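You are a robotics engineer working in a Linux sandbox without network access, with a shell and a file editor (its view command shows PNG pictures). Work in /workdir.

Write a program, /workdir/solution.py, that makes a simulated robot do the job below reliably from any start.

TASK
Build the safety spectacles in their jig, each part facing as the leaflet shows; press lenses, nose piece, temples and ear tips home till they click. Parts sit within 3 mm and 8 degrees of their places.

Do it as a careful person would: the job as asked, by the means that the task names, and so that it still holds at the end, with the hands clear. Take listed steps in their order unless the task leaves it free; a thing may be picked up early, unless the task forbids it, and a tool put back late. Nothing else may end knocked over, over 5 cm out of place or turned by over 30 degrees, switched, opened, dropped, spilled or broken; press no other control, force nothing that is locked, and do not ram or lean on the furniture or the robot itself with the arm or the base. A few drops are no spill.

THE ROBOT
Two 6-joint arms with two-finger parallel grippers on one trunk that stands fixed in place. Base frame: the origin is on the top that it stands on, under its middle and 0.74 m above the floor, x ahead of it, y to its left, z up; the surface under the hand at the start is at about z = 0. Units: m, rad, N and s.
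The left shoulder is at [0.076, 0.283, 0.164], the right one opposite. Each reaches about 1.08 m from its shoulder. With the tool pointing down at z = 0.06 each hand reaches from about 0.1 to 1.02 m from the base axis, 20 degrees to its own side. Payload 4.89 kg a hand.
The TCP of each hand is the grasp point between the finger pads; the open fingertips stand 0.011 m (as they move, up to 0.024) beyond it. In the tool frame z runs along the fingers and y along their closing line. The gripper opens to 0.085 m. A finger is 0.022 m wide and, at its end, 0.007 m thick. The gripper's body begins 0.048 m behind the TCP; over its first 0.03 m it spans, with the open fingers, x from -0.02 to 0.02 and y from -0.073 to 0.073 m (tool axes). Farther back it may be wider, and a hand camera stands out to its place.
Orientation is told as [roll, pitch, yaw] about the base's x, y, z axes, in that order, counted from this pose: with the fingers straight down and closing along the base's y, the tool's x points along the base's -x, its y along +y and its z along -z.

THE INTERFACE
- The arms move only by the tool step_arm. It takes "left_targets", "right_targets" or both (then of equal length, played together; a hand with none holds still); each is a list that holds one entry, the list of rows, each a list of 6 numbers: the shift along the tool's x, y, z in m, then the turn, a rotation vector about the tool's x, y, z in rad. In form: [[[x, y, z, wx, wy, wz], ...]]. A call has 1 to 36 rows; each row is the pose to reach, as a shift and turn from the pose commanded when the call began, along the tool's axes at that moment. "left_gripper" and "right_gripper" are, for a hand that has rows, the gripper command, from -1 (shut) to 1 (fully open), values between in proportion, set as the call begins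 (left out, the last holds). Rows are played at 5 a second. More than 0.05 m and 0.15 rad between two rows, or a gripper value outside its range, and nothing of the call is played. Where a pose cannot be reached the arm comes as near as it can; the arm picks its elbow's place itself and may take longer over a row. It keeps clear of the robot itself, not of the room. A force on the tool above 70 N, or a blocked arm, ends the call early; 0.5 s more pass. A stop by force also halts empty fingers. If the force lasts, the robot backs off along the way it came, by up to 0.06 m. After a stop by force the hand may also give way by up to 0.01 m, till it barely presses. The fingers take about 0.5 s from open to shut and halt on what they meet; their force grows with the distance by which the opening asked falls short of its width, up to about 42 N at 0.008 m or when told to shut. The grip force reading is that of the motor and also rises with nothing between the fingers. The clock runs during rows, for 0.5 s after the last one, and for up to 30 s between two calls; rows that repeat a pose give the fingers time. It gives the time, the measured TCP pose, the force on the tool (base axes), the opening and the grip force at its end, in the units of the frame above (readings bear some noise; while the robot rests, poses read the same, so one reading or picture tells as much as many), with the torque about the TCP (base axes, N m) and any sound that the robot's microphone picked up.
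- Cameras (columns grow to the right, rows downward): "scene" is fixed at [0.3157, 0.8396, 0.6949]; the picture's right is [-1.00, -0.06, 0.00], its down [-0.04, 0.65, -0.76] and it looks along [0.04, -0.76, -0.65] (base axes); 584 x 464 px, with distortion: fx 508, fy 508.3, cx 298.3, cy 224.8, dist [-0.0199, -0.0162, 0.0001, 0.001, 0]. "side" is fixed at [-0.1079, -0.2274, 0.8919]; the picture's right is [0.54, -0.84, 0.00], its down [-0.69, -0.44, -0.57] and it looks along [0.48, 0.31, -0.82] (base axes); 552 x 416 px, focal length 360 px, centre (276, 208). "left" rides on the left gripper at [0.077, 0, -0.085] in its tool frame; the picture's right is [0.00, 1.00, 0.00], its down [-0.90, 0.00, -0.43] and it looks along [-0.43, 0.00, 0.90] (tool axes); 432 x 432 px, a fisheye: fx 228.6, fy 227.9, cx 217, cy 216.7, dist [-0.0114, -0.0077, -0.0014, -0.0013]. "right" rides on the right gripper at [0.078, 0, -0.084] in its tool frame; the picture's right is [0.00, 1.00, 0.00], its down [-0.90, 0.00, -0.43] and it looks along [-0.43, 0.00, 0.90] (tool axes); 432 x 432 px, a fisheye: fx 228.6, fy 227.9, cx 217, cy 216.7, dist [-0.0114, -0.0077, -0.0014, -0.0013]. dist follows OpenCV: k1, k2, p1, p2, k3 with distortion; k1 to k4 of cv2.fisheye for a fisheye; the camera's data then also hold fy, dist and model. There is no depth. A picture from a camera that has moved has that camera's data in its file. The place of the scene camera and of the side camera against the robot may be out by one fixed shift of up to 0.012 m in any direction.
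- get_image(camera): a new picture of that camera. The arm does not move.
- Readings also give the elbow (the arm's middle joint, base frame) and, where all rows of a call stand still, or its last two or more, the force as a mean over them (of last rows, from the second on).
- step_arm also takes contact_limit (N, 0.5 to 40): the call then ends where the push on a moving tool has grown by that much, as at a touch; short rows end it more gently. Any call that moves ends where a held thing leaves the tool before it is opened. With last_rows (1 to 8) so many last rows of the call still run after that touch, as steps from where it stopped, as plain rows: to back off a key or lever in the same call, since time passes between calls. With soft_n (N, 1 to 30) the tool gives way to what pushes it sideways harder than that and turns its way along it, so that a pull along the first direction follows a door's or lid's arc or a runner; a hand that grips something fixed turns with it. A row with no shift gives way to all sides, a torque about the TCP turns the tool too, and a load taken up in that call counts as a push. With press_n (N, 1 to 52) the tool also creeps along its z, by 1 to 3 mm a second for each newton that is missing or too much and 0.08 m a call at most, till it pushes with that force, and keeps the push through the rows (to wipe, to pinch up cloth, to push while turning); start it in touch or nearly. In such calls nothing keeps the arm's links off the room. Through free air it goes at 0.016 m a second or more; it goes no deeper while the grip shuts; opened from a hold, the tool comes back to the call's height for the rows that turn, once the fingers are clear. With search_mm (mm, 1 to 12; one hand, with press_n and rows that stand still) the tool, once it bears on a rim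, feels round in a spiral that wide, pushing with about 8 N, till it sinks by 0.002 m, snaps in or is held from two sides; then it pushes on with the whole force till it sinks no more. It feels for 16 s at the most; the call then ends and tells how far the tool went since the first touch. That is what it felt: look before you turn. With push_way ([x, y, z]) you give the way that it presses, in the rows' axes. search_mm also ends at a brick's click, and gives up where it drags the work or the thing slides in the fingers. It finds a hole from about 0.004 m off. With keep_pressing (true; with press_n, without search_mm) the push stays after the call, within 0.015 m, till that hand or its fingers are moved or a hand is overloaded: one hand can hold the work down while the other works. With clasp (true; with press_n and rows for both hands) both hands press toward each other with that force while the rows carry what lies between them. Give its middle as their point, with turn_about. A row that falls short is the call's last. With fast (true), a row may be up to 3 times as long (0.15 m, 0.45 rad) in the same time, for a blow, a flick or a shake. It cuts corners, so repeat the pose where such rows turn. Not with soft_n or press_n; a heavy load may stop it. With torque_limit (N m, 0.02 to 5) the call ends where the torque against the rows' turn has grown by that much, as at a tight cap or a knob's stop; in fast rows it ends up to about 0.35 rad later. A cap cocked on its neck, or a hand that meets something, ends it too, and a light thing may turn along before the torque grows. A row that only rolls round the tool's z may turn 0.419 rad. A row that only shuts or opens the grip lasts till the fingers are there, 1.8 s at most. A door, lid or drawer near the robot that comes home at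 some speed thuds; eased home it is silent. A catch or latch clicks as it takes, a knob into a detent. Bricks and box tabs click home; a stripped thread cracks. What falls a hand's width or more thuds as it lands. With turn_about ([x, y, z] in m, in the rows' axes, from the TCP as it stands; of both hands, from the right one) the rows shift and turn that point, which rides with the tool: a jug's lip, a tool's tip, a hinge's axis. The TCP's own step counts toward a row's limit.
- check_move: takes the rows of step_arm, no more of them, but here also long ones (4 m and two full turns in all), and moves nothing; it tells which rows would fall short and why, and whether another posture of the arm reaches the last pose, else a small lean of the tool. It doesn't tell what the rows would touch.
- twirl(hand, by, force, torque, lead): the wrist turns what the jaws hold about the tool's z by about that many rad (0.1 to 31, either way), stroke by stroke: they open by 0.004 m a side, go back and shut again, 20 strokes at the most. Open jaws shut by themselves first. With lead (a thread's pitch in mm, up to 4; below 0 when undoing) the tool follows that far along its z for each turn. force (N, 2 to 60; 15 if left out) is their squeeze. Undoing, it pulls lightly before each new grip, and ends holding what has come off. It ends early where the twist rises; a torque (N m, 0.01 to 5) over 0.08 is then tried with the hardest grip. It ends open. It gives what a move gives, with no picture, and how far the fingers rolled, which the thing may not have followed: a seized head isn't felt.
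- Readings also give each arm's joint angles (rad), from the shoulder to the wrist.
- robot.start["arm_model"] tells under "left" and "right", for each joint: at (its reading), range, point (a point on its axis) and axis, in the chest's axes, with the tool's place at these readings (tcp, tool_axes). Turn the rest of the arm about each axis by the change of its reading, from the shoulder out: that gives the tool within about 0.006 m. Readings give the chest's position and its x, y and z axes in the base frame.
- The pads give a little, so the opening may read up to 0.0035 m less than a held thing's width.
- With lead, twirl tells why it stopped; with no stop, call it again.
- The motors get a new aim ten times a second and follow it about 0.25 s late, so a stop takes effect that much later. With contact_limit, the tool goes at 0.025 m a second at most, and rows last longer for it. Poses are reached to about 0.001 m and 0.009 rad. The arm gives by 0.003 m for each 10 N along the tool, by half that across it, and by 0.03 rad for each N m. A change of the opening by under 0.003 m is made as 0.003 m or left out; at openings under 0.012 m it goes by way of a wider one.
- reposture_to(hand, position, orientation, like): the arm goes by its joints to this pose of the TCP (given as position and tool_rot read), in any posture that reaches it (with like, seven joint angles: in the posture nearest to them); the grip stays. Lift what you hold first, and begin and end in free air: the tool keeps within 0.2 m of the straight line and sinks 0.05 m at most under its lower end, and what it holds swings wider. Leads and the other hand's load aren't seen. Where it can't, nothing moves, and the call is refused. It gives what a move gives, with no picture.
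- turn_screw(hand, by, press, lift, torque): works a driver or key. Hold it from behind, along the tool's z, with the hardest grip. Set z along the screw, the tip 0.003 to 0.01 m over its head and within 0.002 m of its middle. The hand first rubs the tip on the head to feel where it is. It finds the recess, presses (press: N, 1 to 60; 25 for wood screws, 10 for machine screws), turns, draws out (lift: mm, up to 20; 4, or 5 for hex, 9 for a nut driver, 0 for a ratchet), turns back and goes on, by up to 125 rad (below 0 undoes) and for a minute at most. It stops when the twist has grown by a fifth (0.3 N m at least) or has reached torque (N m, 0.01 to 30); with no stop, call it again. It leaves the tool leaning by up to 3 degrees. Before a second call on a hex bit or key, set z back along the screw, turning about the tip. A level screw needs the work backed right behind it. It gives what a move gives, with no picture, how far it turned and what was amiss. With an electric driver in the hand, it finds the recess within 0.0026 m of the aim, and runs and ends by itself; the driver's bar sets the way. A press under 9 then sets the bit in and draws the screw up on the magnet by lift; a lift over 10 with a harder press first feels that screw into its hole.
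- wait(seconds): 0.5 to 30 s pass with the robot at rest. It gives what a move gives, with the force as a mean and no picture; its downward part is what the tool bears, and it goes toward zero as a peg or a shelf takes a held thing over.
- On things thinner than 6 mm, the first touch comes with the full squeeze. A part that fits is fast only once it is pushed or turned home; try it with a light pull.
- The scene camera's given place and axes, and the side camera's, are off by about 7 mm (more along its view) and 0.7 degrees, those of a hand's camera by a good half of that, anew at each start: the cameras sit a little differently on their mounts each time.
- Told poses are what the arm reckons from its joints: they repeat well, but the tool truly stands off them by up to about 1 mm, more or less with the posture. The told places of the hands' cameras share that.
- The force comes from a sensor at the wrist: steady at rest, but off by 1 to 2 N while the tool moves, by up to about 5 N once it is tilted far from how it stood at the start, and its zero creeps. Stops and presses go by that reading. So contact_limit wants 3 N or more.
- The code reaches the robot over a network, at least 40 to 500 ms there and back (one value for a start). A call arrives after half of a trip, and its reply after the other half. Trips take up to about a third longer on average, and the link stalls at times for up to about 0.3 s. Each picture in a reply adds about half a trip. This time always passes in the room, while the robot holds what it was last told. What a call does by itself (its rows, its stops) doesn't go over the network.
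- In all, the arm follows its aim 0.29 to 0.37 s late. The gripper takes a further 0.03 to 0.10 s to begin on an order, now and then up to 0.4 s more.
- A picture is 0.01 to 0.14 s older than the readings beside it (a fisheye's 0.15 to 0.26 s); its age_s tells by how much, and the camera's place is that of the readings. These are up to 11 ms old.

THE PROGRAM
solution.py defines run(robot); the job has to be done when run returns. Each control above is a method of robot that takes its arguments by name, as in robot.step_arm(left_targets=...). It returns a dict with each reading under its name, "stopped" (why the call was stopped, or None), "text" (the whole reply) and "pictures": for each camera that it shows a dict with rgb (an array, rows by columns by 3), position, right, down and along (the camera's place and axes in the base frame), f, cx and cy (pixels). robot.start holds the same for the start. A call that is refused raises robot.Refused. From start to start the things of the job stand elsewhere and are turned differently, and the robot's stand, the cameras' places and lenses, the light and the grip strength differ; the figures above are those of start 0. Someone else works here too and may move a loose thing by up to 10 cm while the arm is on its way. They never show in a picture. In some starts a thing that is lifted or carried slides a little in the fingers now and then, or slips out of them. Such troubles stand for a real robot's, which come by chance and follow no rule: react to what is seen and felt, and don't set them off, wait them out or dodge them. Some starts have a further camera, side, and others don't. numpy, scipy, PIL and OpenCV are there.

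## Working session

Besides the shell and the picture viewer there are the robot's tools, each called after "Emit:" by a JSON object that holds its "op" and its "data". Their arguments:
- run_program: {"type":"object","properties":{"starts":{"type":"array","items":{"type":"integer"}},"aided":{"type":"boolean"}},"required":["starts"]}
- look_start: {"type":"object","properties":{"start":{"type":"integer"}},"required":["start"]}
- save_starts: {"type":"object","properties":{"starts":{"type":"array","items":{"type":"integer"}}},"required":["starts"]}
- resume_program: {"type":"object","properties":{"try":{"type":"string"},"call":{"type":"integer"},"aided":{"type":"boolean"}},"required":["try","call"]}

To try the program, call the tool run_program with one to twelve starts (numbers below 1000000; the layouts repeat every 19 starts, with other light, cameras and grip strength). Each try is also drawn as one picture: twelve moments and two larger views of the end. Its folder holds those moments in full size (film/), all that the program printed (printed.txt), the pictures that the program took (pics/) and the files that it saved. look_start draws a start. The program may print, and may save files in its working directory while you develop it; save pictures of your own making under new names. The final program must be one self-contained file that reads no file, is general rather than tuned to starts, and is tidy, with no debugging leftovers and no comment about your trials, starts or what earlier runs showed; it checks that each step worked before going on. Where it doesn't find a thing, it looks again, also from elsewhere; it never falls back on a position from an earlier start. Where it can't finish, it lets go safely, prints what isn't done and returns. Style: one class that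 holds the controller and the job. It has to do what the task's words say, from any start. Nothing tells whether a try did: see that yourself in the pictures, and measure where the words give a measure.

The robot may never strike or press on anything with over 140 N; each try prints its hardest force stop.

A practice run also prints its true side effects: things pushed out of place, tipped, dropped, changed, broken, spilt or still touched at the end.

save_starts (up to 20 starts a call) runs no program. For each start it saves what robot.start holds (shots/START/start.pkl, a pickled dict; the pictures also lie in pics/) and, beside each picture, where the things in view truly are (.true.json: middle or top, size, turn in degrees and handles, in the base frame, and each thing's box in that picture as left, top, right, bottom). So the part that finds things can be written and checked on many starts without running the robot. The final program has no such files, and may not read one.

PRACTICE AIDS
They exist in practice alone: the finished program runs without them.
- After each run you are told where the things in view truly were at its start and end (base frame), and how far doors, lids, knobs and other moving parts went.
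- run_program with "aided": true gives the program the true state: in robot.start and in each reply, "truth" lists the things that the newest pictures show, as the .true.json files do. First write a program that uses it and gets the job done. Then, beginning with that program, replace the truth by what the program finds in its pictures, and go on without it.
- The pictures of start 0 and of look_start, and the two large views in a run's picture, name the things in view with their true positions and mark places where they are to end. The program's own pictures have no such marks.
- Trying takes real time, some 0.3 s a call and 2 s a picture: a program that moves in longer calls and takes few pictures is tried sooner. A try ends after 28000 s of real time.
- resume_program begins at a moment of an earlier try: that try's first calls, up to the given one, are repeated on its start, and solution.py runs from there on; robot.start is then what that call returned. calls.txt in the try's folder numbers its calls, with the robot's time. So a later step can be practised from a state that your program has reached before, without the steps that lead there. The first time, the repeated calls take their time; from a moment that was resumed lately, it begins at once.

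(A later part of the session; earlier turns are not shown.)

Emit:
{"op": "run_program", "data": {"starts": [0,1,2,3,7,9], "aided": true}}

```text
start 0: the program ran to its end; ended at 250 s after 116 calls; force stops 0; side effects: none; picture: runs/023_start0/film.png
truly, at the start (base frame, m): side shield middle [0.184, -0.105, 0.017], turned 89.0 degrees; side shield middle [0.18, 0.041, 0.017], turned -112.0 degrees; nose piece middle [0.222, 0.096, 0.006], turned 90.0 degrees; safety lens middle [0.348, 0.402, 0.025], turned -109.0 degrees; safety frame temple middle [0.315, -0.035, 0.066], turned -111.0 degrees; ear tip middle [0.267, -0.145, 0.034], turned -111.0 degrees; safety lens middle [0.319, 0.317, 0.025], turned -109.0 degrees; safety frame temple middle [0.383, -0.061, 0.066], turned -111.0 degrees; ear tip middle [0.335, -0.171, 0.034], turned -111.0 degrees; leaflet middle [0.555, 0.065, 0.133], turned -92.0 degrees; sealed screw box middle [0.67, 0.674, 0.105], turned -86.0 degrees; temple holder middle [0.325, -0.103, 0.015], turned -111.0 degrees; sealed poly bag box middle [0.68, -0.37, 0.035], turned -93.0 degrees
truly, at the end (base frame, m): side shield middle [0.184, -0.105, 0.017], turned 89.0 degrees; side shield middle [0.18, 0.041, 0.017], turned -112.0 degrees; nose piece middle [0.222, 0.096, 0.006], turned 90.0 degrees; safety lens middle [0.348, 0.402, 0.025], turned -109.0 degrees; safety frame temple middle [0.315, -0.035, 0.066], turned -111.0 degrees; ear tip middle [0.267, -0.145, 0.034], turned -111.0 degrees; safety lens middle [0.3, 0.183, 0.031], turned -90.0 degrees; safety frame temple middle [0.383, -0.061, 0.066], turned -111.0 degrees; ear tip middle [0.335, -0.171, 0.034], turned -111.0 degrees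; sealed poly bag box middle [0.68, -0.37, 0.035], turned -93.0 degrees
lens: the left hand was held up on its way
lens: the left hand was held up on its way
not done: lens, nose piece, temple, temple, side shield, side shield, ear tip, ear tip
END built 1 calls 116 sim 250 real 372 cpu 74

start 1: the program ran to its end; ended at 838 s after 410 calls; force stops 0; side effects: none; picture: runs/023_start1/film.png
truly, at the start (base frame, m): side shield middle [0.187, -0.292, 0.017], turned 57.0 degrees; side shield middle [0.398, -0.237, 0.029], turned 99.0 degrees; nose piece middle [0.196, 0.229, 0.006], turned 166.0 degrees; safety lens middle [0.425, 0.196, 0.025], turned -98.0 degrees; safety frame temple middle [0.368, -0.196, 0.066], turned -88.0 degrees; ear tip middle [0.367, -0.316, 0.034], turned -88.0 degrees; safety lens middle [0.412, 0.107, 0.025], turned -98.0 degrees; safety frame temple middle [0.44, -0.193, 0.066], turned -88.0 degrees; ear tip middle [0.439, -0.313, 0.034], turned -88.0 degrees; leaflet middle [0.633, -0.019, 0.133], turned -89.0 degrees; sealed poly bag box middle [0.68, -0.57, 0.035], turned -93.0 degrees; lens rest middle [0.389, 0.156, 0.011], turned -98.0 degrees; temple holder middle [0.404, -0.255, 0.015], turned -88.0 degrees; safety frame front middle [0.3, -0.05, 0.03], turned -90.0 degrees
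truly, at the end (base frame, m): side shield middle [0.298, 0.016, 0.051], turned -90.0 degrees; side shield middle [0.398, -0.237, 0.029], turned 99.0 degrees; nose piece middle [0.301, -0.05, 0.035], turned -90.0 degrees; safety lens middle [0.3, -0.017, 0.031], turned -91.0 degrees; safety frame temple middle [0.308, -0.116, 0.088], turned -90.0 degrees; ear tip middle [0.367, -0.316, 0.034], turned -88.0 degrees; safety lens middle [0.3, -0.083, 0.031], turned -90.0 degrees; safety frame temple middle [0.309, 0.017, 0.088], turned -91.0 degrees; ear tip middle [0.439, -0.313, 0.034], turned -88.0 degrees; safety frame bench lamp switch middle [0.737, 0.603, 0.341], turned to 20.0 degrees (shut 0.0, open 20.0); sealed screw box middle [0.67, 0.474, 0.105], turned -86.0 degrees; sealed screw box middle [0.67, 0.48, 0.035], turned -93.0 degrees; temple holder middle [0.403, -0.255, 0.015], turned -88.0 degrees
truly, parts that move: safety frame bench lamp switch turns from 0 (shut) to 20 (open) degrees: 20 at the start, 20 to 20 on the way, 20 at the end
side shield: the side shield is not where it was seen
side shield: the side shield is not where it was seen
not done: side shield, side shield, ear tip, ear tip
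END built 5 calls 410 sim 837 real 894 cpu 117 slid204

start 2: the program ran to its end; ended at 756 s after 431 calls; force stops 1, the hardest at 70 N; side effects: none; picture: runs/023_start2/film.png
truly, at the start (base frame, m): side shield middle [0.146, -0.092, 0.017], turned 86.0 degrees; side shield middle [0.173, -0.237, 0.017], turned 172.0 degrees; nose piece middle [0.409, 0.082, 0.006], turned -84.0 degrees; safety lens middle [0.341, 0.319, 0.025], turned -94.0 degrees; safety frame temple middle [0.243, -0.132, 0.066], turned -87.0 degrees; ear tip middle [0.242, -0.253, 0.034], turned -87.0 degrees; safety lens middle [0.335, 0.23, 0.025], turned -94.0 degrees; safety frame temple middle [0.315, -0.129, 0.066], turned -87.0 degrees; ear tip middle [0.314, -0.249, 0.034], turned -87.0 degrees; leaflet middle [0.563, 0.019, 0.133], turned -87.0 degrees; sealed poly bag box middle [0.63, -0.47, 0.035], turned -93.0 degrees; temple holder middle [0.279, -0.191, 0.015], turned -87.0 degrees; lens rest middle [0.308, 0.276, 0.011], turned -94.0 degrees
truly, at the end (base frame, m): side shield middle [0.246, 0.116, 0.051], turned -88.0 degrees; side shield middle [0.248, 0.117, 0.086], turned -89.0 degrees; nose piece middle [0.251, 0.05, 0.035], turned -89.0 degrees; safety lens middle [0.25, 0.083, 0.031], turned -89.0 degrees; safety frame temple middle [0.26, -0.017, 0.088], turned -89.0 degrees; ear tip middle [0.242, -0.255, 0.034], turned -88.0 degrees; safety lens middle [0.25, 0.017, 0.031], turned -89.0 degrees; safety frame temple middle [0.258, 0.116, 0.088], turned -89.0 degrees; ear tip middle [0.314, -0.252, 0.034], turned -88.0 degrees; sealed screw box middle [0.62, 0.574, 0.105], turned -86.0 degrees; sealed poly bag box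 middle [0.63, -0.47, 0.035], turned -93.0 degrees
side shield: the side shield is not where it was seen
side shield: the side shield is not where it was seen
not done: side shield, side shield, ear tip, ear tip
END built 5 calls 431 sim 756 real 825 cpu 115 slid197 moved321 moved408

start 3: the program ran to its end; ended at 903 s after 453 calls; force stops 0; side effects: none; picture: runs/023_start3/film.png
truly, at the start (base frame, m): side shield middle [0.228, -0.349, 0.017], turned -124.0 degrees; side shield middle [0.396, -0.042, 0.017], turned -8.0 degrees; nose piece middle [0.196, 0.031, 0.006], turned 82.0 degrees; safety lens middle [0.224, 0.247, 0.025], turned -74.0 degrees; safety frame temple middle [0.346, -0.159, 0.066], turned -88.0 degrees; ear tip middle [0.345, -0.28, 0.034], turned -88.0 degrees; safety lens middle [0.249, 0.161, 0.025], turned -74.0 degrees; safety frame temple middle [0.418, -0.157, 0.066], turned -88.0 degrees; ear tip middle [0.416, -0.277, 0.034], turned -88.0 degrees; leaflet middle [0.619, 0.064, 0.133], turned -93.0 degrees; sealed poly bag box middle [0.68, -0.52, 0.035], turned -93.0 degrees; temple holder middle [0.382, -0.218, 0.015], turned -88.0 degrees; safety frame front middle [0.3, 0.0, 0.03], turned -90.0 degrees
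truly, at the end (base frame, m): side shield middle [0.297, 0.066, 0.051], turned -89.0 degrees; side shield middle [0.298, -0.067, 0.051], turned -89.0 degrees; nose piece middle [0.301, -0.001, 0.035], turned -89.0 degrees; safety lens middle [0.3, 0.032, 0.031], turned -90.0 degrees; safety frame temple middle [0.308, 0.066, 0.088], turned -89.0 degrees; ear tip middle [0.344, -0.28, 0.034], turned -88.0 degrees; safety lens middle [0.3, -0.034, 0.031], turned -90.0 degrees; safety frame temple middle [0.31, -0.067, 0.088], turned -89.0 degrees; ear tip middle [0.416, -0.277, 0.034], turned -88.0 degrees; sealed screw box middle [0.67, 0.524, 0.105], turned -86.0 degrees; steel test ball middle [0.366, 0.384, 0.012], turned -118.0 degrees; odds tin middle [0.366, 0.384, 0.009], turned -118.0 degrees
truly, parts that move: safety frame bench lamp switch turns from 0 (shut) to 20 (open) degrees: 20 at the start, 20 to 20 on the way, 20 at the end
side shield: the side shield is not where it was seen
side shield: the side shield is not where it was seen
not done: side shield, ear tip, ear tip
END built 6 calls 453 sim 903 real 960 cpu 120 slid183 slid190 slid192 slid323 moved326 moved379

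start 7: the program ran to its end; ended at 511 s after 254 calls; force stops 0; side effects: none; picture: runs/023_start7/film.png
truly, at the start (base frame, m): side shield middle [0.414, -0.177, 0.017], turned 6.0 degrees; side shield middle [0.401, 0.03, 0.017], turned 31.0 degrees; nose piece middle [0.175, 0.252, 0.011], turned 147.0 degrees; safety lens middle [0.299, 0.359, 0.025], turned -109.0 degrees; safety frame temple middle [0.274, -0.082, 0.066], turned -104.0 degrees; ear tip middle [0.239, -0.197, 0.034], turned -104.0 degrees; safety lens middle [0.27, 0.274, 0.025], turned -109.0 degrees; safety frame temple middle [0.344, -0.099, 0.066], turned -104.0 degrees; ear tip middle [0.308, -0.214, 0.034], turned -104.0 degrees; leaflet middle [0.555, 0.092, 0.133], turned -89.0 degrees; steel test ball middle [0.404, 0.345, 0.012], turned -78.0 degrees; odds tin middle [0.404, 0.345, 0.009], turned -78.0 degrees; sealed screw box middle [0.67, 0.624, 0.105], turned -86.0 degrees; temple holder middle [0.291, -0.148, 0.015], turned -104.0 degrees; sealed poly bag box middle [0.68, -0.42, 0.035], turned -93.0 degrees; safety frame front middle [0.3, 0.1, 0.03], turned -90.0 degrees
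truly, at the end (base frame, m): side shield middle [0.414, -0.177, 0.017], turned 6.0 degrees; side shield middle [0.401, 0.03, 0.017], turned 31.0 degrees; nose piece middle [0.228, 0.177, 0.008], turned 77.0 degrees; safety lens middle [0.3, 0.132, 0.031], turned -90.0 degrees; safety frame temple middle [0.274, -0.082, 0.066], turned -104.0 degrees; ear tip middle [0.239, -0.197, 0.034], turned -104.0 degrees; safety lens middle [0.3, 0.066, 0.031], turned -90.0 degrees; safety frame temple middle [0.344, -0.099, 0.066], turned -104.0 degrees; ear tip middle [0.308, -0.214, 0.034], turned -104.0 degrees; steel test ball middle [0.404, 0.345, 0.012], turned -78.0 degrees; odds tin middle [0.404, 0.345, 0.009], turned -78.0 degrees; sealed screw box middle [0.67, 0.624, 0.105], turned -86.0 degrees; sealed poly bag box middle [0.68, -0.42, 0.035], turned -93.0 degrees
lens: the lens slipped out of the fingers
nose piece: the nose piece slipped out of the fingers
not done: nose piece, temple, temple, side shield, side shield, ear tip, ear tip
END built 2 calls 254 sim 510 real 602 cpu 88 slid198 moved228 slid249

start 9: the program ran to its end; ended at 238 s after 136 calls; force stops 0; side effects: none; picture: runs/023_start9/film.png
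truly, at the start (base frame, m): side shield middle [0.383, 0.103, 0.017], turned 71.0 degrees; side shield middle [0.216, -0.307, 0.029], turned 111.0 degrees; nose piece middle [0.375, -0.101, 0.006], turned 78.0 degrees; safety lens middle [0.334, 0.267, 0.025], turned -86.0 degrees; safety frame temple middle [0.182, -0.225, 0.066], turned -52.0 degrees; ear tip middle [0.251, -0.323, 0.034], turned -52.0 degrees; safety lens middle [0.34, 0.177, 0.025], turned -86.0 degrees; safety frame temple middle [0.238, -0.181, 0.066], turned -52.0 degrees; ear tip middle [0.308, -0.279, 0.034], turned -52.0 degrees; leaflet middle [0.596, 0.0, 0.133], turned -88.0 degrees; sealed poly bag box middle [0.68, -0.52, 0.035], turned -93.0 degrees; safety frame front middle [0.3, 0.0, 0.03], turned -90.0 degrees; lens rest middle [0.307, 0.22, 0.011], turned -86.0 degrees
truly, at the end (base frame, m): side shield middle [0.383, 0.103, 0.017], turned 71.0 degrees; side shield middle [0.216, -0.307, 0.029], turned 111.0 degrees; nose piece middle [0.375, -0.101, 0.006], turned 78.0 degrees; safety lens middle [0.301, 0.03, 0.034], turned -90.0 degrees; safety frame temple middle [0.182, -0.225, 0.066], turned -52.0 degrees; ear tip middle [0.251, -0.323, 0.034], turned -52.0 degrees; safety lens middle [0.34, 0.177, 0.025], turned -86.0 degrees; safety frame temple middle [0.238, -0.181, 0.066], turned -52.0 degrees; ear tip middle [0.308, -0.279, 0.034], turned -52.0 degrees; sealed screw box middle [0.67, 0.524, 0.105], turned -86.0 degrees; steel test ball middle [0.32, 0.39, 0.012], turned -76.0 degrees; odds tin middle [0.32, 0.39, 0.009], turned -76.0 degrees
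truly, parts that move: safety frame bench lamp switch turns from 0 (shut) to 20 (open) degrees: 20 at the start, 20 to 20 on the way, 20 at the end
lens: the left camera does not see the frame clearly
lens: the lens did not click
not done: lens, lens, nose piece, temple, temple, side shield, side shield, ear tip, ear tip
END built 0 calls 136 sim 237 real 347 cpu 65
```

```bash
cd /workdir; for s in 0 9 7; do echo "=== $s"; cut -c1-230 runs/023_start$s/notes.txt; done
```

```text
=== 0
  31 calib sup 0.86 n 880 moved [0.5, 0.8, 0.0, 0.0, 0.0, -0.2]  
  31 calib sup 0.76 n 380 moved [8.0, 8.9, 0.0, 0.0, 0.0, 1.6]  
31 stock lens 0.89 [-0.4, -0.5, 0.4] y-177 t6 | lens 0.89 [-0.0, -0.8, 0.2] y2 t5 | ear  0.94 [-0.3, -1.5, -0.4] y0 t0 | ear  0.94 [-0.8, -1.0, -0.6] y0 t0 | nose 0.60 [1.0, -2.9, 1.7] y-110 t71 | temp 0.71 [-0.8, -0.1, 0.5] y0 t0
  44 calib sup 0.85 n 2995 moved [1.4, -0.8, 0.0, 0.0, 0.0, -0.4]  
  61 calib sup 0.84 n 3502 moved [-0.9, 0.0, 0.0, 0.0, 0.0, 2.0]  
61 stock lens 0.84 [0.3, -1.0, -0.2] y-178 t1 | lens 0.78 [-0.5, -0.5, -0.4] y3 t2 | ear  0.94 [0.2, -1.1, -0.3] y0 t0 | ear  0.90 [-0.1, -0.6, -0.3] y0 t0 | nose 0.88 [0.7, -0.9, 0.8] y1 t0 | temp 0.75 [-0.1, -0.5, 0.5] y1 t0 | t
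 74 plan lens left lean 0/0 w 33.7 open 48 cost -0.9 score 0.98  err [0.5, -0.9, -0.2] y0 t0 
  78 there sup 0.95 n 100 moved [-0.2, -0.8, -0.4, 35.1, -9.8, 6.5] err [0.3, -1.8, -0.7] y1 t2 
  82 grip width 33.9 height 0.6 
  86 frame sup 0.88 n 278 moved [0.4, -0.1, -0.1, 0.4, 0.0, -0.7]  
  86 held sup 0.59 n 119 moved [0.1, -0.1, -0.0, -0.1, 0.2, -0.4] err [0.6, -0.4, -0.4] y0 t0 
  86 slid sup 0.81 n 114 moved [0.1, -3.1, -1.9, 70.1, -0.1, 0.6] err [0.5, -3.7, -2.3] y0 t4 
  89 peck u 0.0 v 0.0 height 4.5 
  91 peck u 1.4 v 0.0 height 4.4 
  93 peck u -1.4 v 0.0 height 4.7 
  95 peck u 0.0 v 1.2 height 4.3 
  97 peck u 0.0 v -1.2 height 4.3 
  99 peck u 0.0 v 0.0 height 4.2 
  101 peck u 2.8 v 0.0 height 0.7 
  109 press push 9.4 sunk -1.6 snap
  114 trouble #### the left hand was held up on its way 
  116 trouble #### the left hand was held up on its way 
=== 9
  31 calib sup 0.22 n 151 moved [-25.7, -3.9, 0.0, 0.0, 0.0, -32.5]  
  31 trouble #### the left camera does not see the frame clearly 
  61 calib sup 0.55 n 815 moved [0.5, 1.0, 0.0, 0.0, 0.0, -0.7]  
  61 calib sup 0.76 n 833 moved [2.0, -1.5, 0.0, 0.0, 0.0, 0.5]  
61 stock lens 0.85 [0.3, -0.7, 0.8] y-1 t7 | lens 0.81 [0.3, -0.5, 0.2] y0 t6 | ear  0.93 [0.5, -1.5, -0.5] y0 t0 | ear  0.93 [-0.1, -0.7, -0.5] y0 t0 | nose 0.34 [1.8, -2.0, 1.4] y-79 t81 | temp 0.75 [-0.6, -1.0, 0.5] y1 t0 | tem
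  75 calib sup 0.77 n 3626 moved [-0.0, -0.6, 0.0, 0.0, 0.0, -0.7]  
  93 calib sup 0.74 n 3162 moved [-1.1, -0.1, 0.0, 0.0, 0.0, 2.2]  
93 stock lens 0.77 [0.8, -0.3, -0.5] y-2 t1 | lens 0.76 [0.4, -0.5, -0.4] y177 t2 | ear  0.94 [0.1, -0.8, -0.4] y1 t0 | ear  0.87 [0.6, -1.5, -0.5] y0 t0 | nose 0.78 [0.6, -1.1, 0.1] y-1 t2 | temp 0.75 [-0.6, -1.3, 0.3] y1 t0 | te
 106 plan lens left lean 0/0 w 33.7 open 48 cost -0.9 score 0.89  err [0.2, -1.1, -0.5] y-180 t0 
  109 there sup 0.98 n 94 moved [0.1, 0.7, -0.4, -27.0, -3.3, -15.0] err [0.3, -0.3, -1.0] y179 t1 
  113 grip width 33.9 height 0.1 
  117 frame sup 0.86 n 394 moved [0.0, -0.5, 1.0, -0.1, -0.1, -3.5]  
  117 held sup 0.57 n 111 moved [-0.2, -0.1, -0.1, -0.5, 0.0, -0.4] err [0.0, 1.3, 0.3] y180 t-2 
  117 slid sup 0.88 n 108 moved [-0.2, -0.1, -2.1, -73.4, 0.5, 0.2] err [-0.0, 1.6, -1.7] y180 t2 
  120 peck u 0.0 v 0.0 height 2.6 
  131 press push 55.5 sunk -0.6 
  133 trouble #### the lens did not click 
=== 7
  31 calib sup 0.59 n 850 moved [-1.0, -4.8, 0.0, 0.0, 0.0, -1.6]  
  31 calib sup 0.52 n 492 moved [1.9, -2.0, 0.0, 0.0, 0.0, -6.6]  
31 stock lens 0.87 [0.8, -0.1, -0.1] y3 t9 | lens 0.81 [0.5, -0.1, -0.8] y-178 t8 | ear  0.93 [-0.3, 0.4, -0.5] y0 t0 | ear  0.92 [0.6, -0.3, -0.6] y0 t0 | nose 0.77 [0.8, -1.3, 2.7] y-6 t10 | temp 0.67 [0.4, 0.1, 0.4] y0 t0 | tem
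  43 calib sup 0.80 n 3144 moved [-0.5, 0.6, 0.0, 0.0, 0.0, 0.9]  
  60 calib sup 0.76 n 3356 moved [-0.7, -0.5, 0.0, 0.0, 0.0, -2.2]  
60 stock lens 0.86 [0.8, -0.2, -0.2] y-176 t10 | lens 0.81 [0.8, 0.2, -1.3] y4 t2 | ear  0.97 [0.1, -0.1, -0.2] y0 t0 | ear  0.84 [0.7, -0.7, -0.2] y0 t0 | nose 0.78 [0.1, -0.9, -0.1] y-2 t-2 | temp 0.61 [0.3, -0.3, 0.4] y0 t0 | t
 76 plan lens right lean 0/0 w 33.7 open 48 cost -0.9 score 0.97  err [0.9, -0.5, -0.4] y0 t0 
  79 there sup 0.98 n 101 moved [-0.6, -0.7, -0.3, 29.8, -9.7, 7.9] err [0.3, -1.3, -0.7] y1 t2 
  83 grip width 34.0 height 0.6 
  87 frame sup 0.91 n 276 moved [0.2, 0.4, 0.1, -0.1, 0.0, 3.4]  
  87 held sup 0.65 n 119 moved [0.4, -0.1, -0.0, -0.0, -0.2, 0.0] err [-0.2, -0.6, 0.0] y0 t-1 
  87 slid sup 0.84 n 113 moved [0.5, -2.6, -1.1, 90.7, -0.7, 0.3] err [-0.0, -3.4, -1.1] y0 t4 
  90 peck u 0.0 v 0.0 height 5.5 
  92 peck u 1.4 v 0.0 height 4.1 
  94 peck u -1.4 v 0.0 height 5.4 
  96 peck u 0.0 v 1.2 height 5.1 
  98 peck u 0.0 v -1.2 height 5.5 
  100 peck u 0.0 v 0.0 height 5.1 
  102 peck u 2.8 v 0.0 height 1.6 
  111 press push 31.3 sunk -1.8 snap
 129 plan lens left lean 0/0 w 33.7 open 48 cost -0.9 score 0.97  err [0.7, -0.9, -0.8] y180 t0 
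  133 there sup 0.97 n 95 moved [0.4, 0.8, -0.5, -35.1, 13.6, -1.8] err [1.1, -0.0, -1.3] y180 t2 
  137 grip width 34.0 height -0.2 
   ! 138 ['stopped in row 5 (left hand): the held thing left the tool; the commanded pose is now the measured one']
  138 trouble #### the lens slipped out of the fingers 
172 stock lens 0.88 [0.2, -0.2, -1.1] y-177 t11 | ear  0.99 [-0.7, -0.4, -0.5] y0 t0 | ear  0.96 [0.5, -0.9, -0.5] y0 t0 | nose 0.80 [-0.0, -2.5, 1.7] y9 t-7 | temp 0.72 [-0.0, 0.1, 0.4] y0 t0 | temp 0.66 [0.0, -0.9, 0.4] y0 t0 | 
 188 plan lens right lean 0/0 w 33.7 open 48 cost -0.9 score 0.92  err [0.4, -0.4, -0.5] y0 t0 
  191 there sup 0.97 n 100 moved [-0.5, -0.8, -0.3, 26.6, -11.6, 6.1] err [-0.1, -1.3, -0.8] y0 t2 
  195 grip width 34.0 height 0.0 
   SLID 198 lens [-3.3, -0.3, -0.4] y0 t-2 w 34.0
  199 frame sup 0.89 n 303 moved [0.6, 0.0, -0.5, 0.1, -0.0, -1.4]  
  199 held sup 0.24 n 102 moved [1.1, -0.0, 0.0, -0.2, -0.2, -0.2] err [1.2, 3.8, -0.3] y0 t-3 
  199 slid sup 0.90 n 103 moved [0.7, -5.2, 0.2, 40.4, 0.0, -0.5] err [0.8, -1.6, -0.1] y0 t-1 
  202 peck u 0.0 v 0.0 height 7.1 
  204 peck u 1.4 v 0.0 height 5.1 
  206 peck u -1.4 v 0.0 height 7.5 
  208 peck u 0.0 v 1.2 height 5.6 
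  210 peck u 0.0 v -1.2 height 6.5 
  212 peck u 0.0 v 0.0 height 5.6 
  214 peck u 2.8 v 0.0 height 3.5 
  223 press push 33.3 sunk -1.8 snap
   MOVED 228 nose piece by 58 to [152, 198, 6]
 239 plan nose piece right lean 15/0 w 12.4 open 26 cost -1.1 score 0.85  err [0.1, -0.8, 0.5] y0 t0 
  242 there sup 0.90 n 91 moved [-0.2, -0.4, 0.0, 0.0, -11.8, 10.9] err [-0.2, -1.2, 0.6] y1 t0 
  246 grip width 14.5 height 0.3 
   ! 249 ['stopped in row 8 (right hand): the held thing left the tool; the commanded pose is now the measured one']
   SLID 249 nose piece [43.7, -12.7, 52.3] y17 t-167 w 0.0
  249 trouble #### the nose piece slipped out of the fingers 
```

```bash
cd /workdir; for s in 1 2 3; do echo "=== $s"; cut -c1-200 runs/023_start$s/notes.txt | grep -v calib; done
```

```text
=== 1
31 stock lens 0.84 [-0.6, 0.5, -0.0] y1 t7 | lens 0.83 [-1.0, 0.7, 0.3] y179 t7 | ear  0.97 [-2.6, -1.0, -0.3] y0 t0 | ear  0.95 [-2.8, -1.3, -0.4] y0 t0 | nose 0.82 [-0.4, 1.0, 1.7] y1 t1 | temp 0.71
66 stock lens 0.84 [-0.4, 0.7, -0.2] y179 t5 | lens 0.78 [-1.0, 1.3, -1.2] y-2 t6 | ear  0.93 [-1.9, -1.1, -0.1] y0 t0 | ear  0.92 [-1.9, -1.1, -0.2] y0 t0 | nose 0.83 [-0.8, 0.4, 0.8] y2 t1 | temp 0.
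 79 plan lens left lean 0/0 w 33.7 open 48 cost -0.9 score 0.97  err [-1.3, 1.3, -0.7] y0 t0 
  82 there sup 0.88 n 106 moved [-0.0, -1.2, -0.6, 33.9, -4.1, 5.5] err [-1.4, 0.0, -1.2] y0 t2 
  86 grip width 33.9 height 0.2 
  90 frame sup 0.86 n 283 moved [-0.1, -0.1, 0.1, 0.2, -0.0, -0.1]  
  90 held sup 0.58 n 127 moved [-0.3, 0.0, -0.1, 0.6, 0.0, 0.3] err [-0.3, 0.2, -0.2] y0 t0 
  90 slid sup 0.75 n 121 moved [-0.3, -3.1, -2.1, 63.9, 0.0, -0.1] err [-0.4, -3.2, -2.2] y0 t4 
  93 peck u 0.0 v 0.0 height 3.7 
  95 peck u 1.4 v 0.0 height 3.7 
  97 peck u -1.4 v 0.0 height 4.8 
  99 peck u 0.0 v 1.2 height 3.4 
  101 peck u 0.0 v -1.2 height 3.4 
  103 peck u 0.0 v 0.0 height 3.7 
  105 peck u 2.8 v 0.0 height -0.0 
  113 press push 26.4 sunk -1.5 snap
 129 plan lens left lean 0/0 w 33.7 open 48 cost -0.9 score 0.84  err [-0.5, 1.2, -0.6] y0 t0 
  133 there sup 0.95 n 107 moved [-0.0, -0.6, -0.4, 34.2, -3.8, 4.8] err [-0.6, 0.4, -1.0] y0 t2 
  137 grip width 33.9 height 0.4 
  141 frame sup 0.89 n 320 moved [0.6, 0.4, 0.1, -0.2, -0.0, -4.8]  
  141 held sup 0.62 n 126 moved [-0.3, -0.2, 0.2, -1.4, -0.0, 0.2] err [-0.6, 0.1, 0.0] y0 t0 
  141 slid sup 0.80 n 120 moved [-0.3, -3.3, -1.1, 71.3, -0.2, -0.2] err [-0.6, -3.2, -1.2] y0 t4 
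  144 peck u 0.0 v 0.0 height 4.7 
  146 peck u 1.4 v 0.0 height 4.6 
  148 peck u -1.4 v 0.0 height 4.8 
  150 peck u 0.0 v 1.2 height 4.5 
  152 peck u 0.0 v -1.2 height 4.5 
  154 peck u 0.0 v 0.0 height 4.3 
  156 peck u 2.8 v 0.0 height 2.2 
  163 press push 17.8 sunk -1.5 snap
 184 plan nose piece right lean 15/0 w 12.4 open 26 cost -1.1 score 0.95  err [-1.0, -0.5, 0.9] y0 t0 
  188 there sup 0.80 n 91 moved [0.0, -0.1, -0.1, 2.6, 0.4, 10.9] err [-1.1, -0.5, 0.9] y0 t0 
  192 grip width 14.0 height 0.8 
  196 frame sup 0.65 n 291 moved [-1.4, -1.9, -0.8, -0.3, 0.0, 3.7]  
  196 held sup 0.77 n 100 moved [-0.9, 0.4, -0.7, 1.1, 0.2, -0.2] err [-0.4, -0.9, -0.7] y1 t-4 
  196 slid sup 0.80 n 99 moved [-0.9, 0.4, -1.2, 1.1, 11.7, -0.3] err [-0.3, -0.9, -1.1] y1 t-3 
  199 peck u 0.0 v 0.0 height 2.4 
   SLID 204 nose piece [0.7, 0.8, -2.5] y0 t0 w 13.3
  204 press push 35.3 sunk -4.2 snap
 223 plan temple right lean 0/0 w 3.9 open 18 cost -1.4 score 0.85  err [-2.3, -0.3, 0.1] y1 t0 
  227 there sup 0.92 n 85 moved [-0.2, -0.3, -0.1, 1.1, -3.7, -3.9] err [-2.6, -0.6, 0.0] y1 t0 
  231 grip width 3.8 height 0.5 
  235 frame sup 0.40 n 193 moved [-0.6, -0.2, 0.4, 0.3, 0.0, 1.2]  
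  235 held sup 0.55 n 134 moved [0.1, 0.3, -0.0, 1.1, -0.6, -0.2] err [-1.3, -0.3, -0.3] y0 t0 
  235 slid sup 0.61 n 136 moved [-5.0, 0.2, -0.1, 0.2, 132.4, -0.1] err [0.8, -0.3, -0.9] y0 t8 
  238 peck u 0.0 v 0.0 height 1.4 
  239 press push 12.4 sunk -1.0 snap
  249 frame sup 0.65 n 720 moved [0.5, 0.6, 0.4, 1.8, -2.1, 0.2]  
  249 temple sup 0.79 n 298 moved [-0.0, -0.0, -0.0, -0.5, 0.4, 0.1] err [-1.9, 0.0, 0.4] y0 t0 
 262 plan temple right lean 0/0 w 3.9 open 18 cost -1.4 score 0.88  err [-2.1, -0.1, 0.4] y0 t0 
  266 there sup 0.74 n 81 moved [-0.3, -0.5, -0.1, -0.4, -5.9, -12.1] err [-2.8, -0.6, 0.4] y-1 t0 
  270 grip width 3.8 height 0.3 
  274 frame sup 0.59 n 307 moved [-0.6, -0.2, -0.3, -2.7, -0.4, -1.7]  
  274 held sup 0.56 n 134 moved [0.1, 0.2, -0.0, 0.6, -0.1, -0.1] err [-1.7, -0.4, 0.1] y-1 t0 
  274 slid sup 0.61 n 139 moved [-6.8, 0.2, -0.3, -0.9, 159.3, 0.2] err [0.1, -0.4, -0.9] y-1 t9 
  277 peck u 0.0 v 0.0 height 1.5 
  278 press push 13.0 sunk -1.1 snap
  289 frame sup 0.69 n 837 moved [0.4, 0.3, 0.7, -2.5, 1.4, -3.1]  
  289 temple sup 0.75 n 300 moved [-0.1, 0.0, -0.1, 0.4, 0.7, -0.3] err [-2.3, -0.5, 0.8] y0 t0 
 310 plan side shield left lean 15/15 w 2.3 open 16 cost -0.5 score 0.90  err [-0.7, 1.0, 0.1] y0 t0 
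  315 there sup 0.94 n 80 moved [-0.2, 0.1, 0.2, 1.2, -3.8, 4.6] err [-1.0, 1.1, 0.3] y0 t0 
  319 grip width 2.4 height 0.9 
  324 frame sup 0.69 n 350 moved [1.0, 1.2, -1.1, 2.3, 1.3, 0.8]  
  324 held sup 0.63 n 24 moved [0.0, 0.5, 0.0, 0.1, -0.0, -0.3] err [-1.4, 0.6, -0.7] y0 t-1 
  324 slid sup 0.74 n 20 moved [4.8, 0.5, 2.3, -0.8, -117.3, 0.4] err [1.3, 0.6, 0.1] y0 t6 
  327 peck u 0.0 v 0.0 height 103.1 
  330 slide height 0.2 
  350 trouble #### the side shield is not where it was seen 
384 stock ear  0.96 [-2.0, -1.0, -0.2] y1 t0 | ear  0.95 [-2.2, -1.0, -0.3] y0 t0 | side 0.80 [-1.8, 0.1, 1.4] y-1 t3 | side 0.31 [-187.7, 619.2, -36.5] y170 t124 clutter 32
  407 trouble #### the side shield is not where it was seen 
=== 2
31 stock lens 0.87 [-0.9, -0.2, -0.4] y2 t7 | lens 0.83 [-0.5, -1.1, -0.2] y-179 t9 | ear  0.99 [-1.0, -2.3, -0.5] y-1 t0 | ear  0.97 [-1.2, -1.2, -0.5] y-1 t0 | nose 0.63 [-0.5, -3.7, 1.3] y101 t72 |
66 stock lens 0.77 [-0.9, -0.2, -1.2] y-179 t4 | lens 0.73 [-0.4, -1.2, -0.8] y1 t3 | ear  0.95 [-0.7, -1.5, -0.2] y-1 t0 | ear  0.91 [-0.9, -2.3, -0.5] y-1 t0 | nose 0.73 [-1.0, -1.8, 4.9] y179 t154 
 79 plan lens left lean 0/0 w 33.7 open 48 cost -0.9 score 0.91  err [-0.8, -0.1, -0.5] y0 t0 
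  83 there sup 0.81 n 101 moved [0.1, -1.6, -0.7, 33.7, 2.1, -2.2] err [-0.6, -1.8, -1.2] y0 t2 
  87 grip width 33.9 height -0.4 
  91 frame sup 0.87 n 274 moved [0.1, 0.1, -0.1, 0.4, -0.0, -0.0]  
  91 held sup 0.68 n 105 moved [-0.7, 0.0, -0.1, 0.6, 0.3, -0.5] err [-0.6, -1.3, -1.1] y0 t0 
  91 slid sup 0.88 n 101 moved [-0.8, -1.5, -0.1, 95.4, -0.2, -0.1] err [-0.7, -3.2, -1.1] y0 t5 
  94 peck u 0.0 v 0.0 height 6.6 
  96 peck u 1.4 v 0.0 height 5.0 
  98 peck u -1.4 v 0.0 height 6.4 
  100 peck u 0.0 v 1.2 height 6.3 
  102 peck u 0.0 v -1.2 height 5.8 
  104 peck u 0.0 v 0.0 height 5.7 
  106 peck u 2.8 v 0.0 height 2.6 
   ! 113 ['stopped in row 3 (left hand): the force on the tool passed its limit at 70 N (the readings are from after the stop); the commanded pose is n']
  113 press push 2.2 sunk -1.1 snap
 129 plan lens left lean 0/0 w 33.7 open 48 cost -0.9 score 0.84  err [-0.2, -1.0, -0.4] y-180 t0 
  132 there sup 0.99 n 102 moved [-0.1, 0.7, -0.5, -37.4, 1.0, -1.6] err [-0.3, -0.2, -0.9] y-180 t2 
  136 grip width 33.9 height -0.0 
  140 frame sup 0.85 n 226 moved [0.2, 0.0, -0.1, -1.0, 0.0, 0.6]  
  140 held sup 0.58 n 74 moved [-0.9, 0.1, 0.0, 0.0, 0.2, 0.0] err [-0.7, -0.8, -0.1] y180 t0 
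  140 slid sup 0.85 n 72 moved [-0.9, 0.9, -0.2, -129.0, 1.4, -0.1] err [-0.7, 0.5, -0.3] y180 t7 
  143 peck u 0.0 v 0.0 height 6.3 
  145 peck u 1.4 v 0.0 height 3.9 
  147 peck u -1.4 v 0.0 height 7.1 
  149 peck u 0.0 v 1.2 height 6.8 
  151 peck u 0.0 v -1.2 height 5.7 
  153 peck u 0.0 v 0.0 height 5.8 
  155 peck u 2.8 v 0.0 height 3.4 
  162 press push 20.7 sunk -1.3 snap
 178 plan nose piece left lean 15/0 w 12.4 open 26 cost -1.2 score 0.94  err [0.0, -1.0, 0.2] y0 t0 
  182 there sup 0.87 n 91 moved [-0.3, -0.3, -0.0, -1.7, 5.8, -0.2] err [-0.3, -1.3, 0.3] y0 t0 
  186 grip width 14.5 height 0.4 
  190 frame sup 0.62 n 297 moved [0.5, -0.5, -0.4, 0.6, 0.2, 4.2]  
  190 held sup 0.79 n 98 moved [0.2, -0.5, 0.0, 0.6, -0.3, 0.0] err [-0.8, -0.5, -0.2] y0 t-2 
  190 slid sup 0.83 n 95 moved [0.9, -0.5, -1.0, 0.4, 3.5, 0.3] err [-0.1, -0.5, -1.2] y0 t-2 
  193 peck u 0.0 v 0.0 height 3.6 
   SLID 197 nose piece [1.7, -0.1, -3.4] y0 t-2 w 13.6
  198 press push 35.3 sunk -4.7 snap
 217 plan temple right lean 0/0 w 3.9 open 18 cost -1.4 score 0.85  err [-0.6, -1.8, -0.3] y-3 t0 
  220 there sup 0.91 n 80 moved [-0.1, -0.2, -0.0, -3.8, -1.2, -2.4] err [-0.8, -1.8, -0.3] y-3 t0 
  224 grip width 4.1 height -0.1 
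  228 frame sup 0.35 n 199 moved [-0.8, -0.0, 0.3, 0.0, -0.2, -5.8]  
  228 held sup 0.73 n 92 moved [0.2, -1.6, 0.0, -1.8, -1.1, -0.3] err [-0.2, -2.1, -0.6] y-1 t0 
  228 slid sup 0.81 n 93 moved [1.4, -1.6, -0.1, -0.9, -69.8, -0.2] err [-2.7, -2.1, -0.8] y-1 t4 
  231 peck u 0.0 v 0.0 height 1.1 
  232 press push 11.6 sunk -1.0 snap
  243 frame sup 0.70 n 676 moved [-0.0, 0.0, 0.7, 1.2, -0.1, -0.8]  
  243 temple sup 0.71 n 289 moved [-0.0, 0.0, -0.0, 0.6, 0.1, -1.6] err [-0.6, -1.9, 0.5] y0 t0 
 257 plan temple right lean 0/0 w 3.9 open 18 cost -1.4 score 0.83  err [0.2, -1.0, -0.2] y-2 t0 
  260 there sup 0.71 n 82 moved [-0.4, -0.1, -0.1, 0.6, -6.6, -1.2] err [-0.5, -1.2, -0.2] y-2 t0 
  264 grip width 4.1 height 0.4 
  268 frame sup 0.55 n 298 moved [0.1, 0.1, -0.7, -1.0, -0.4, 0.6]  
  268 held sup 0.83 n 96 moved [0.3, -1.9, 0.0, -0.8, -1.7, -0.5] err [-0.4, -2.3, -1.3] y0 t0 
  268 slid sup 0.86 n 94 moved [2.6, -1.9, -3.9, -1.4, -43.3, -0.8] err [-0.3, -2.3, -5.3] y0 t3 
  271 peck u 0.0 v 0.0 height 0.9 
  272 press push 13.8 sunk -1.1 snap
  282 frame sup 0.72 n 854 moved [0.2, -0.2, 0.7, 0.3, 0.4, -2.1]  
  282 temple sup 0.78 n 285 moved [-0.1, -0.0, -0.1, 0.6, 0.6, -0.0] err [-0.8, -1.9, 0.3] y0 t0 
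 301 plan side shield left lean 0/0 w 9.1 open 23 cost -0.6 score 0.74  err [-0.2, -0.7, 0.2] y0 t0 
  305 there sup 0.90 n 73 moved [-0.2, 0.0, 0.0, 2.3, -1.5, -0.1] err [-0.4, -0.7, 0.2] y0 t0 
  309 grip width 9.3 height 0.6 
  314 frame sup 0.49 n 284 moved [-0.5, 1.0, -0.9, -1.1, 1.0, -2.3]  
  314 held sup 0.78 n 79 moved [-0.6, -0.6, -0.4, -0.6, 0.4, 0.0] err [-0.4, -0.1, -0.5] y0 t-1 
  314 slid sup 0.85 n 78 moved [0.5, -0.5, -3.0, -1.1, -23.7, 0.2] err [0.3, -0.1, -3.4] y0 t0 
  317 peck u 0.0 v 0.0 height 102.5 
  320 slide height 37.8 
   MOVED 321 side shield by 38 to [247, 116, 51]
  339 trouble #### the side shield is not where it was seen 
371 stock ear  1.00 [-1.1, -1.4, -0.6] y1 t0 | ear  0.98 [-1.2, -1.6, -0.7] y0 t0 | side 0.80 [0.5, -1.4, -0.4] y0 t1 | side 0.41 [335.2, 496.5, -27.2] y-72 t6 clutter 28
 389 plan side shield left lean 0/0 w 9.1 open 23 cost -0.7 score 0.81  err [-0.2, -0.5, -0.1] y1 t0 
  392 there sup 0.73 n 76 moved [0.1, -0.4, 0.1, 1.9, -2.5, -19.7] err [0.1, -1.0, -0.0] y-1 t0 
  396 grip width 9.3 height 0.5 
  401 frame sup 0.36 n 285 moved [-0.0, -0.3, 0.2, -0.4, 0.4, 10.9]  
  401 held sup 0.68 n 79 moved [-0.6, -0.7, -0.4, -0.0, 0.1, 2.3] err [0.4, -0.4, -0.9] y0 t0 
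  401 slid sup 0.68 n 87 moved [-2.7, -0.8, 2.6, -0.2, -46.8, 2.1] err [-2.5, -0.5, 1.5] y0 t3 
  404 peck u 0.0 v 0.0 height 103.1 
  407 slide height 38.4 
   MOVED 408 side shield by 4 to [248, 117, 86]
  426 trouble #### the side shield is not where it was seen 
=== 3
31 stock lens 0.89 [0.5, -0.4, 0.8] y-180 t9 | lens 0.83 [-0.4, -1.6, 0.7] y180 t10 | ear  0.88 [-0.3, -0.7, -0.3] y0 t0 | ear  0.87 [1.0, -1.2, -0.5] y0 t0 | nose 0.64 [1.8, 1.2, 4.5] y85 t76 | temp 
66 stock lens 0.80 [0.1, -1.3, -0.2] y1 t2 | lens 0.73 [-0.4, -0.8, -2.5] y-180 t8 | ear  0.89 [1.8, -1.0, -0.3] y0 t0 | ear  0.84 [-0.1, -0.7, -0.1] y0 t0 | nose 0.77 [-0.4, -0.8, 0.7] y0 t-3 | temp 
 83 plan lens right lean 0/0 w 33.7 open 48 cost -0.9 score 0.99  err [1.2, 0.2, -0.3] y0 t0 
  86 there sup 0.98 n 93 moved [0.1, -0.9, -0.5, 34.0, 10.0, 5.1] err [1.4, -0.8, -0.8] y0 t2 
  90 grip width 33.9 height -0.3 
  94 frame sup 0.87 n 267 moved [1.9, 1.2, 0.2, 0.0, 0.0, 3.1]  
  94 held sup 0.79 n 95 moved [0.9, 0.0, -0.1, 0.8, -0.0, -0.0] err [1.0, -0.7, -0.1] y0 t0 
  94 slid sup 0.90 n 92 moved [0.9, -1.3, -0.7, 64.1, 0.3, -0.7] err [1.0, -2.2, -0.7] y0 t4 
  97 peck u 0.0 v 0.0 height 1.1 
  105 press push 28.3 sunk -1.5 snap
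 123 plan lens left lean 0/0 w 33.7 open 48 cost -0.9 score 0.90  err [-0.5, -1.6, -0.3] y-1 t0 
  126 there sup 0.76 n 106 moved [-0.0, -1.1, -0.7, 39.8, 10.4, 1.4] err [-0.5, -2.8, -1.0] y-1 t2 
  130 grip width 33.9 height 1.2 
  134 frame sup 0.88 n 299 moved [-1.4, -0.7, -0.3, -0.1, -0.0, -7.4]  
  134 held sup 0.60 n 126 moved [0.4, -0.1, -0.0, -0.1, -0.6, 0.8] err [-0.2, -0.9, 0.5] y0 t-1 
  134 slid sup 0.87 n 106 moved [0.8, -2.5, -1.5, 54.4, -0.0, -0.6] err [0.2, -3.5, -1.0] y0 t2 
  137 peck u 0.0 v 0.0 height 4.8 
  139 peck u 1.4 v 0.0 height 3.9 
  141 peck u -1.4 v 0.0 height 4.6 
  143 peck u 0.0 v 1.2 height 4.6 
  145 peck u 0.0 v -1.2 height 4.3 
  147 peck u 0.0 v 0.0 height 4.4 
  149 peck u 2.8 v 0.0 height 0.7 
  155 press push 12.2 sunk -1.4 snap
 171 plan nose piece left lean 15/0 w 12.4 open 26 cost -1.1 score 0.94  err [-0.8, -1.4, 0.6] y1 t0 
  175 there sup 0.91 n 93 moved [-0.4, 0.5, 0.0, 1.2, -5.8, -6.3] err [-1.2, -1.0, 0.7] y0 t0 
  179 grip width 14.0 height 0.4 
   SLID 183 nose piece [-2.1, 0.8, 0.7] y0 t-2 w 14.0
  184 frame sup 0.51 n 296 moved [-0.0, -0.4, -0.3, 0.1, 0.1, 1.1]  
  184 held sup 0.77 n 96 moved [-0.0, -0.9, -0.2, -0.8, -0.6, 1.1] err [-1.0, -0.7, 0.5] y0 t-2 
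  184 slid sup 0.82 n 93 moved [1.7, -1.0, -2.8, -0.8, 10.3, 0.9] err [0.8, -0.8, -2.1] y0 t-2 
  187 peck u 0.0 v 0.0 height 3.5 
   SLID 190 nose piece [1.5, 0.9, -2.4] y0 t-3 w 13.7
   SLID 192 nose piece [1.1, 0.1, -2.7] y0 t-4 w 13.3
  195 press push 52.9 sunk -5.0 
  204 press push 28.1 sunk -1.5 snap
 223 plan temple right lean 0/0 w 3.9 open 18 cost -1.4 score 0.85  err [1.7, -0.7, 0.0] y-1 t0 
  226 there sup 0.56 n 79 moved [0.3, 0.3, -0.0, 3.1, 4.2, 0.0] err [2.2, -0.6, 0.0] y-1 t0 
  230 grip width 3.9 height 0.2 
  234 frame sup 0.16 n 174 moved [1.1, 1.0, 0.2, 0.1, -0.1, 4.0]  
  234 held sup 0.81 n 85 moved [0.0, -0.4, -0.0, 0.6, -0.4, 0.0] err [0.8, 0.1, -0.5] y0 t0 
  234 slid sup 0.83 n 105 moved [-3.2, -0.3, -3.4, 0.8, 106.5, 0.4] err [3.3, 0.1, -4.1] y0 t6 
  237 peck u 0.0 v 0.0 height 1.6 
  239 press push 18.4 sunk -1.2 snap
  249 frame sup 0.67 n 668 moved [0.5, 0.2, 0.3, 0.8, -2.0, 0.6]  
  249 temple sup 0.80 n 271 moved [-0.0, 0.0, -0.2, 0.1, 0.3, -0.1] err [1.3, -0.5, 0.0] y0 t0 
 262 plan temple right lean 0/0 w 3.9 open 18 cost -1.4 score 0.79  err [1.5, -0.2, -0.1] y-1 t0 
  266 there sup 0.70 n 79 moved [-0.1, -0.1, -0.0, -1.4, -2.5, 1.2] err [1.2, -0.3, -0.1] y-1 t0 
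  270 grip width 3.9 height 0.3 
  274 frame sup 0.53 n 277 moved [-0.1, 0.1, -0.2, -1.5, 0.1, -1.3]  
  274 held sup 0.73 n 113 moved [0.0, -0.5, 0.0, -2.5, -0.1, 0.3] err [1.0, -0.3, -0.4] y0 t0 
  274 slid sup 0.80 n 101 moved [12.0, -0.4, 2.9, -2.9, -130.9, 0.1] err [5.8, -0.3, 2.0] y0 t8 
  277 peck u 0.0 v 0.0 height 1.1 
  278 press push 12.4 sunk -1.3 snap
  288 frame sup 0.65 n 920 moved [0.4, 0.2, 0.3, 1.5, -0.2, 3.2]  
  288 temple sup 0.75 n 272 moved [0.0, -0.0, -0.1, 3.3, -0.8, 0.1] err [1.7, -0.4, 0.1] y0 t0 
 307 plan side shield left lean 0/0 w 9.1 open 23 cost -0.8 score 0.87  err [-0.5, -0.6, 0.7] y0 t0 
  311 there sup 0.85 n 75 moved [-0.5, -0.2, -0.0, -2.8, 0.9, 5.6] err [-1.0, -0.8, 0.6] y0 t0 
  315 grip width 9.4 height 0.5 
  319 frame sup 0.51 n 286 moved [-2.2, -1.4, -0.7, -2.6, 2.0, -2.8]  
  319 held sup 0.77 n 81 moved [-0.0, -0.9, -0.1, -1.1, -0.4, 1.5] err [-0.2, -1.1, -0.6] y0 t0 
  319 slid sup 0.83 n 81 moved [0.5, -0.9, -0.7, -1.2, -52.5, 1.4] err [-0.5, -1.1, -1.9] y0 t3 
  322 peck u 0.0 v 0.0 height 103.0 
   SLID 323 side shield [0.7, -0.8, -3.0] y0 t-2 w 9.4
  325 slide height 43.2 
   MOVED 326 side shield by 45 to [297, 67, 51]
  345 shield sup 0.59 n 0 moved [0.1, -0.2, 1.0, 1.0, 1.2, 8.5] err [0.2, -1.8, 0.1] y0 t0 
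 361 plan side shield right lean 0/0 w 9.1 open 23 cost -0.7 score 0.68  err [1.9, -0.7, 0.2] y0 t0 
  364 there sup 0.65 n 70 moved [-0.6, -0.3, 0.0, 0.8, 2.2, 17.4] err [1.6, -1.1, 0.2] y1 t0 
  368 grip width 9.4 height 0.2 
  372 frame sup 0.30 n 255 moved [0.8, 0.4, 0.5, 2.2, 0.2, 6.3]  
  372 held sup 0.71 n 69 moved [0.2, -0.6, 0.1, -0.0, -0.0, 0.5] err [-0.5, -0.1, -0.3] y0 t-1 
  372 slid sup 0.80 n 69 moved [2.9, -0.6, -2.0, -0.5, -45.5, 0.6] err [1.5, -0.1, -3.0] y0 t1 
  375 peck u 0.0 v 0.0 height 103.1 
  378 slide height 38.1 
   MOVED 379 side shield by 38 to [298, -67, 51]
  398 trouble #### the side shield is not where it was seen 
430 stock ear  0.91 [1.0, -0.7, -0.4] y0 t0 | ear  0.86 [1.0, -1.2, -0.4] y0 t0 | side 0.37 [-155.2, 180.7, -41.4] y-35 t92 clutter 19
  450 trouble #### the side shield is not where it was seen 
```

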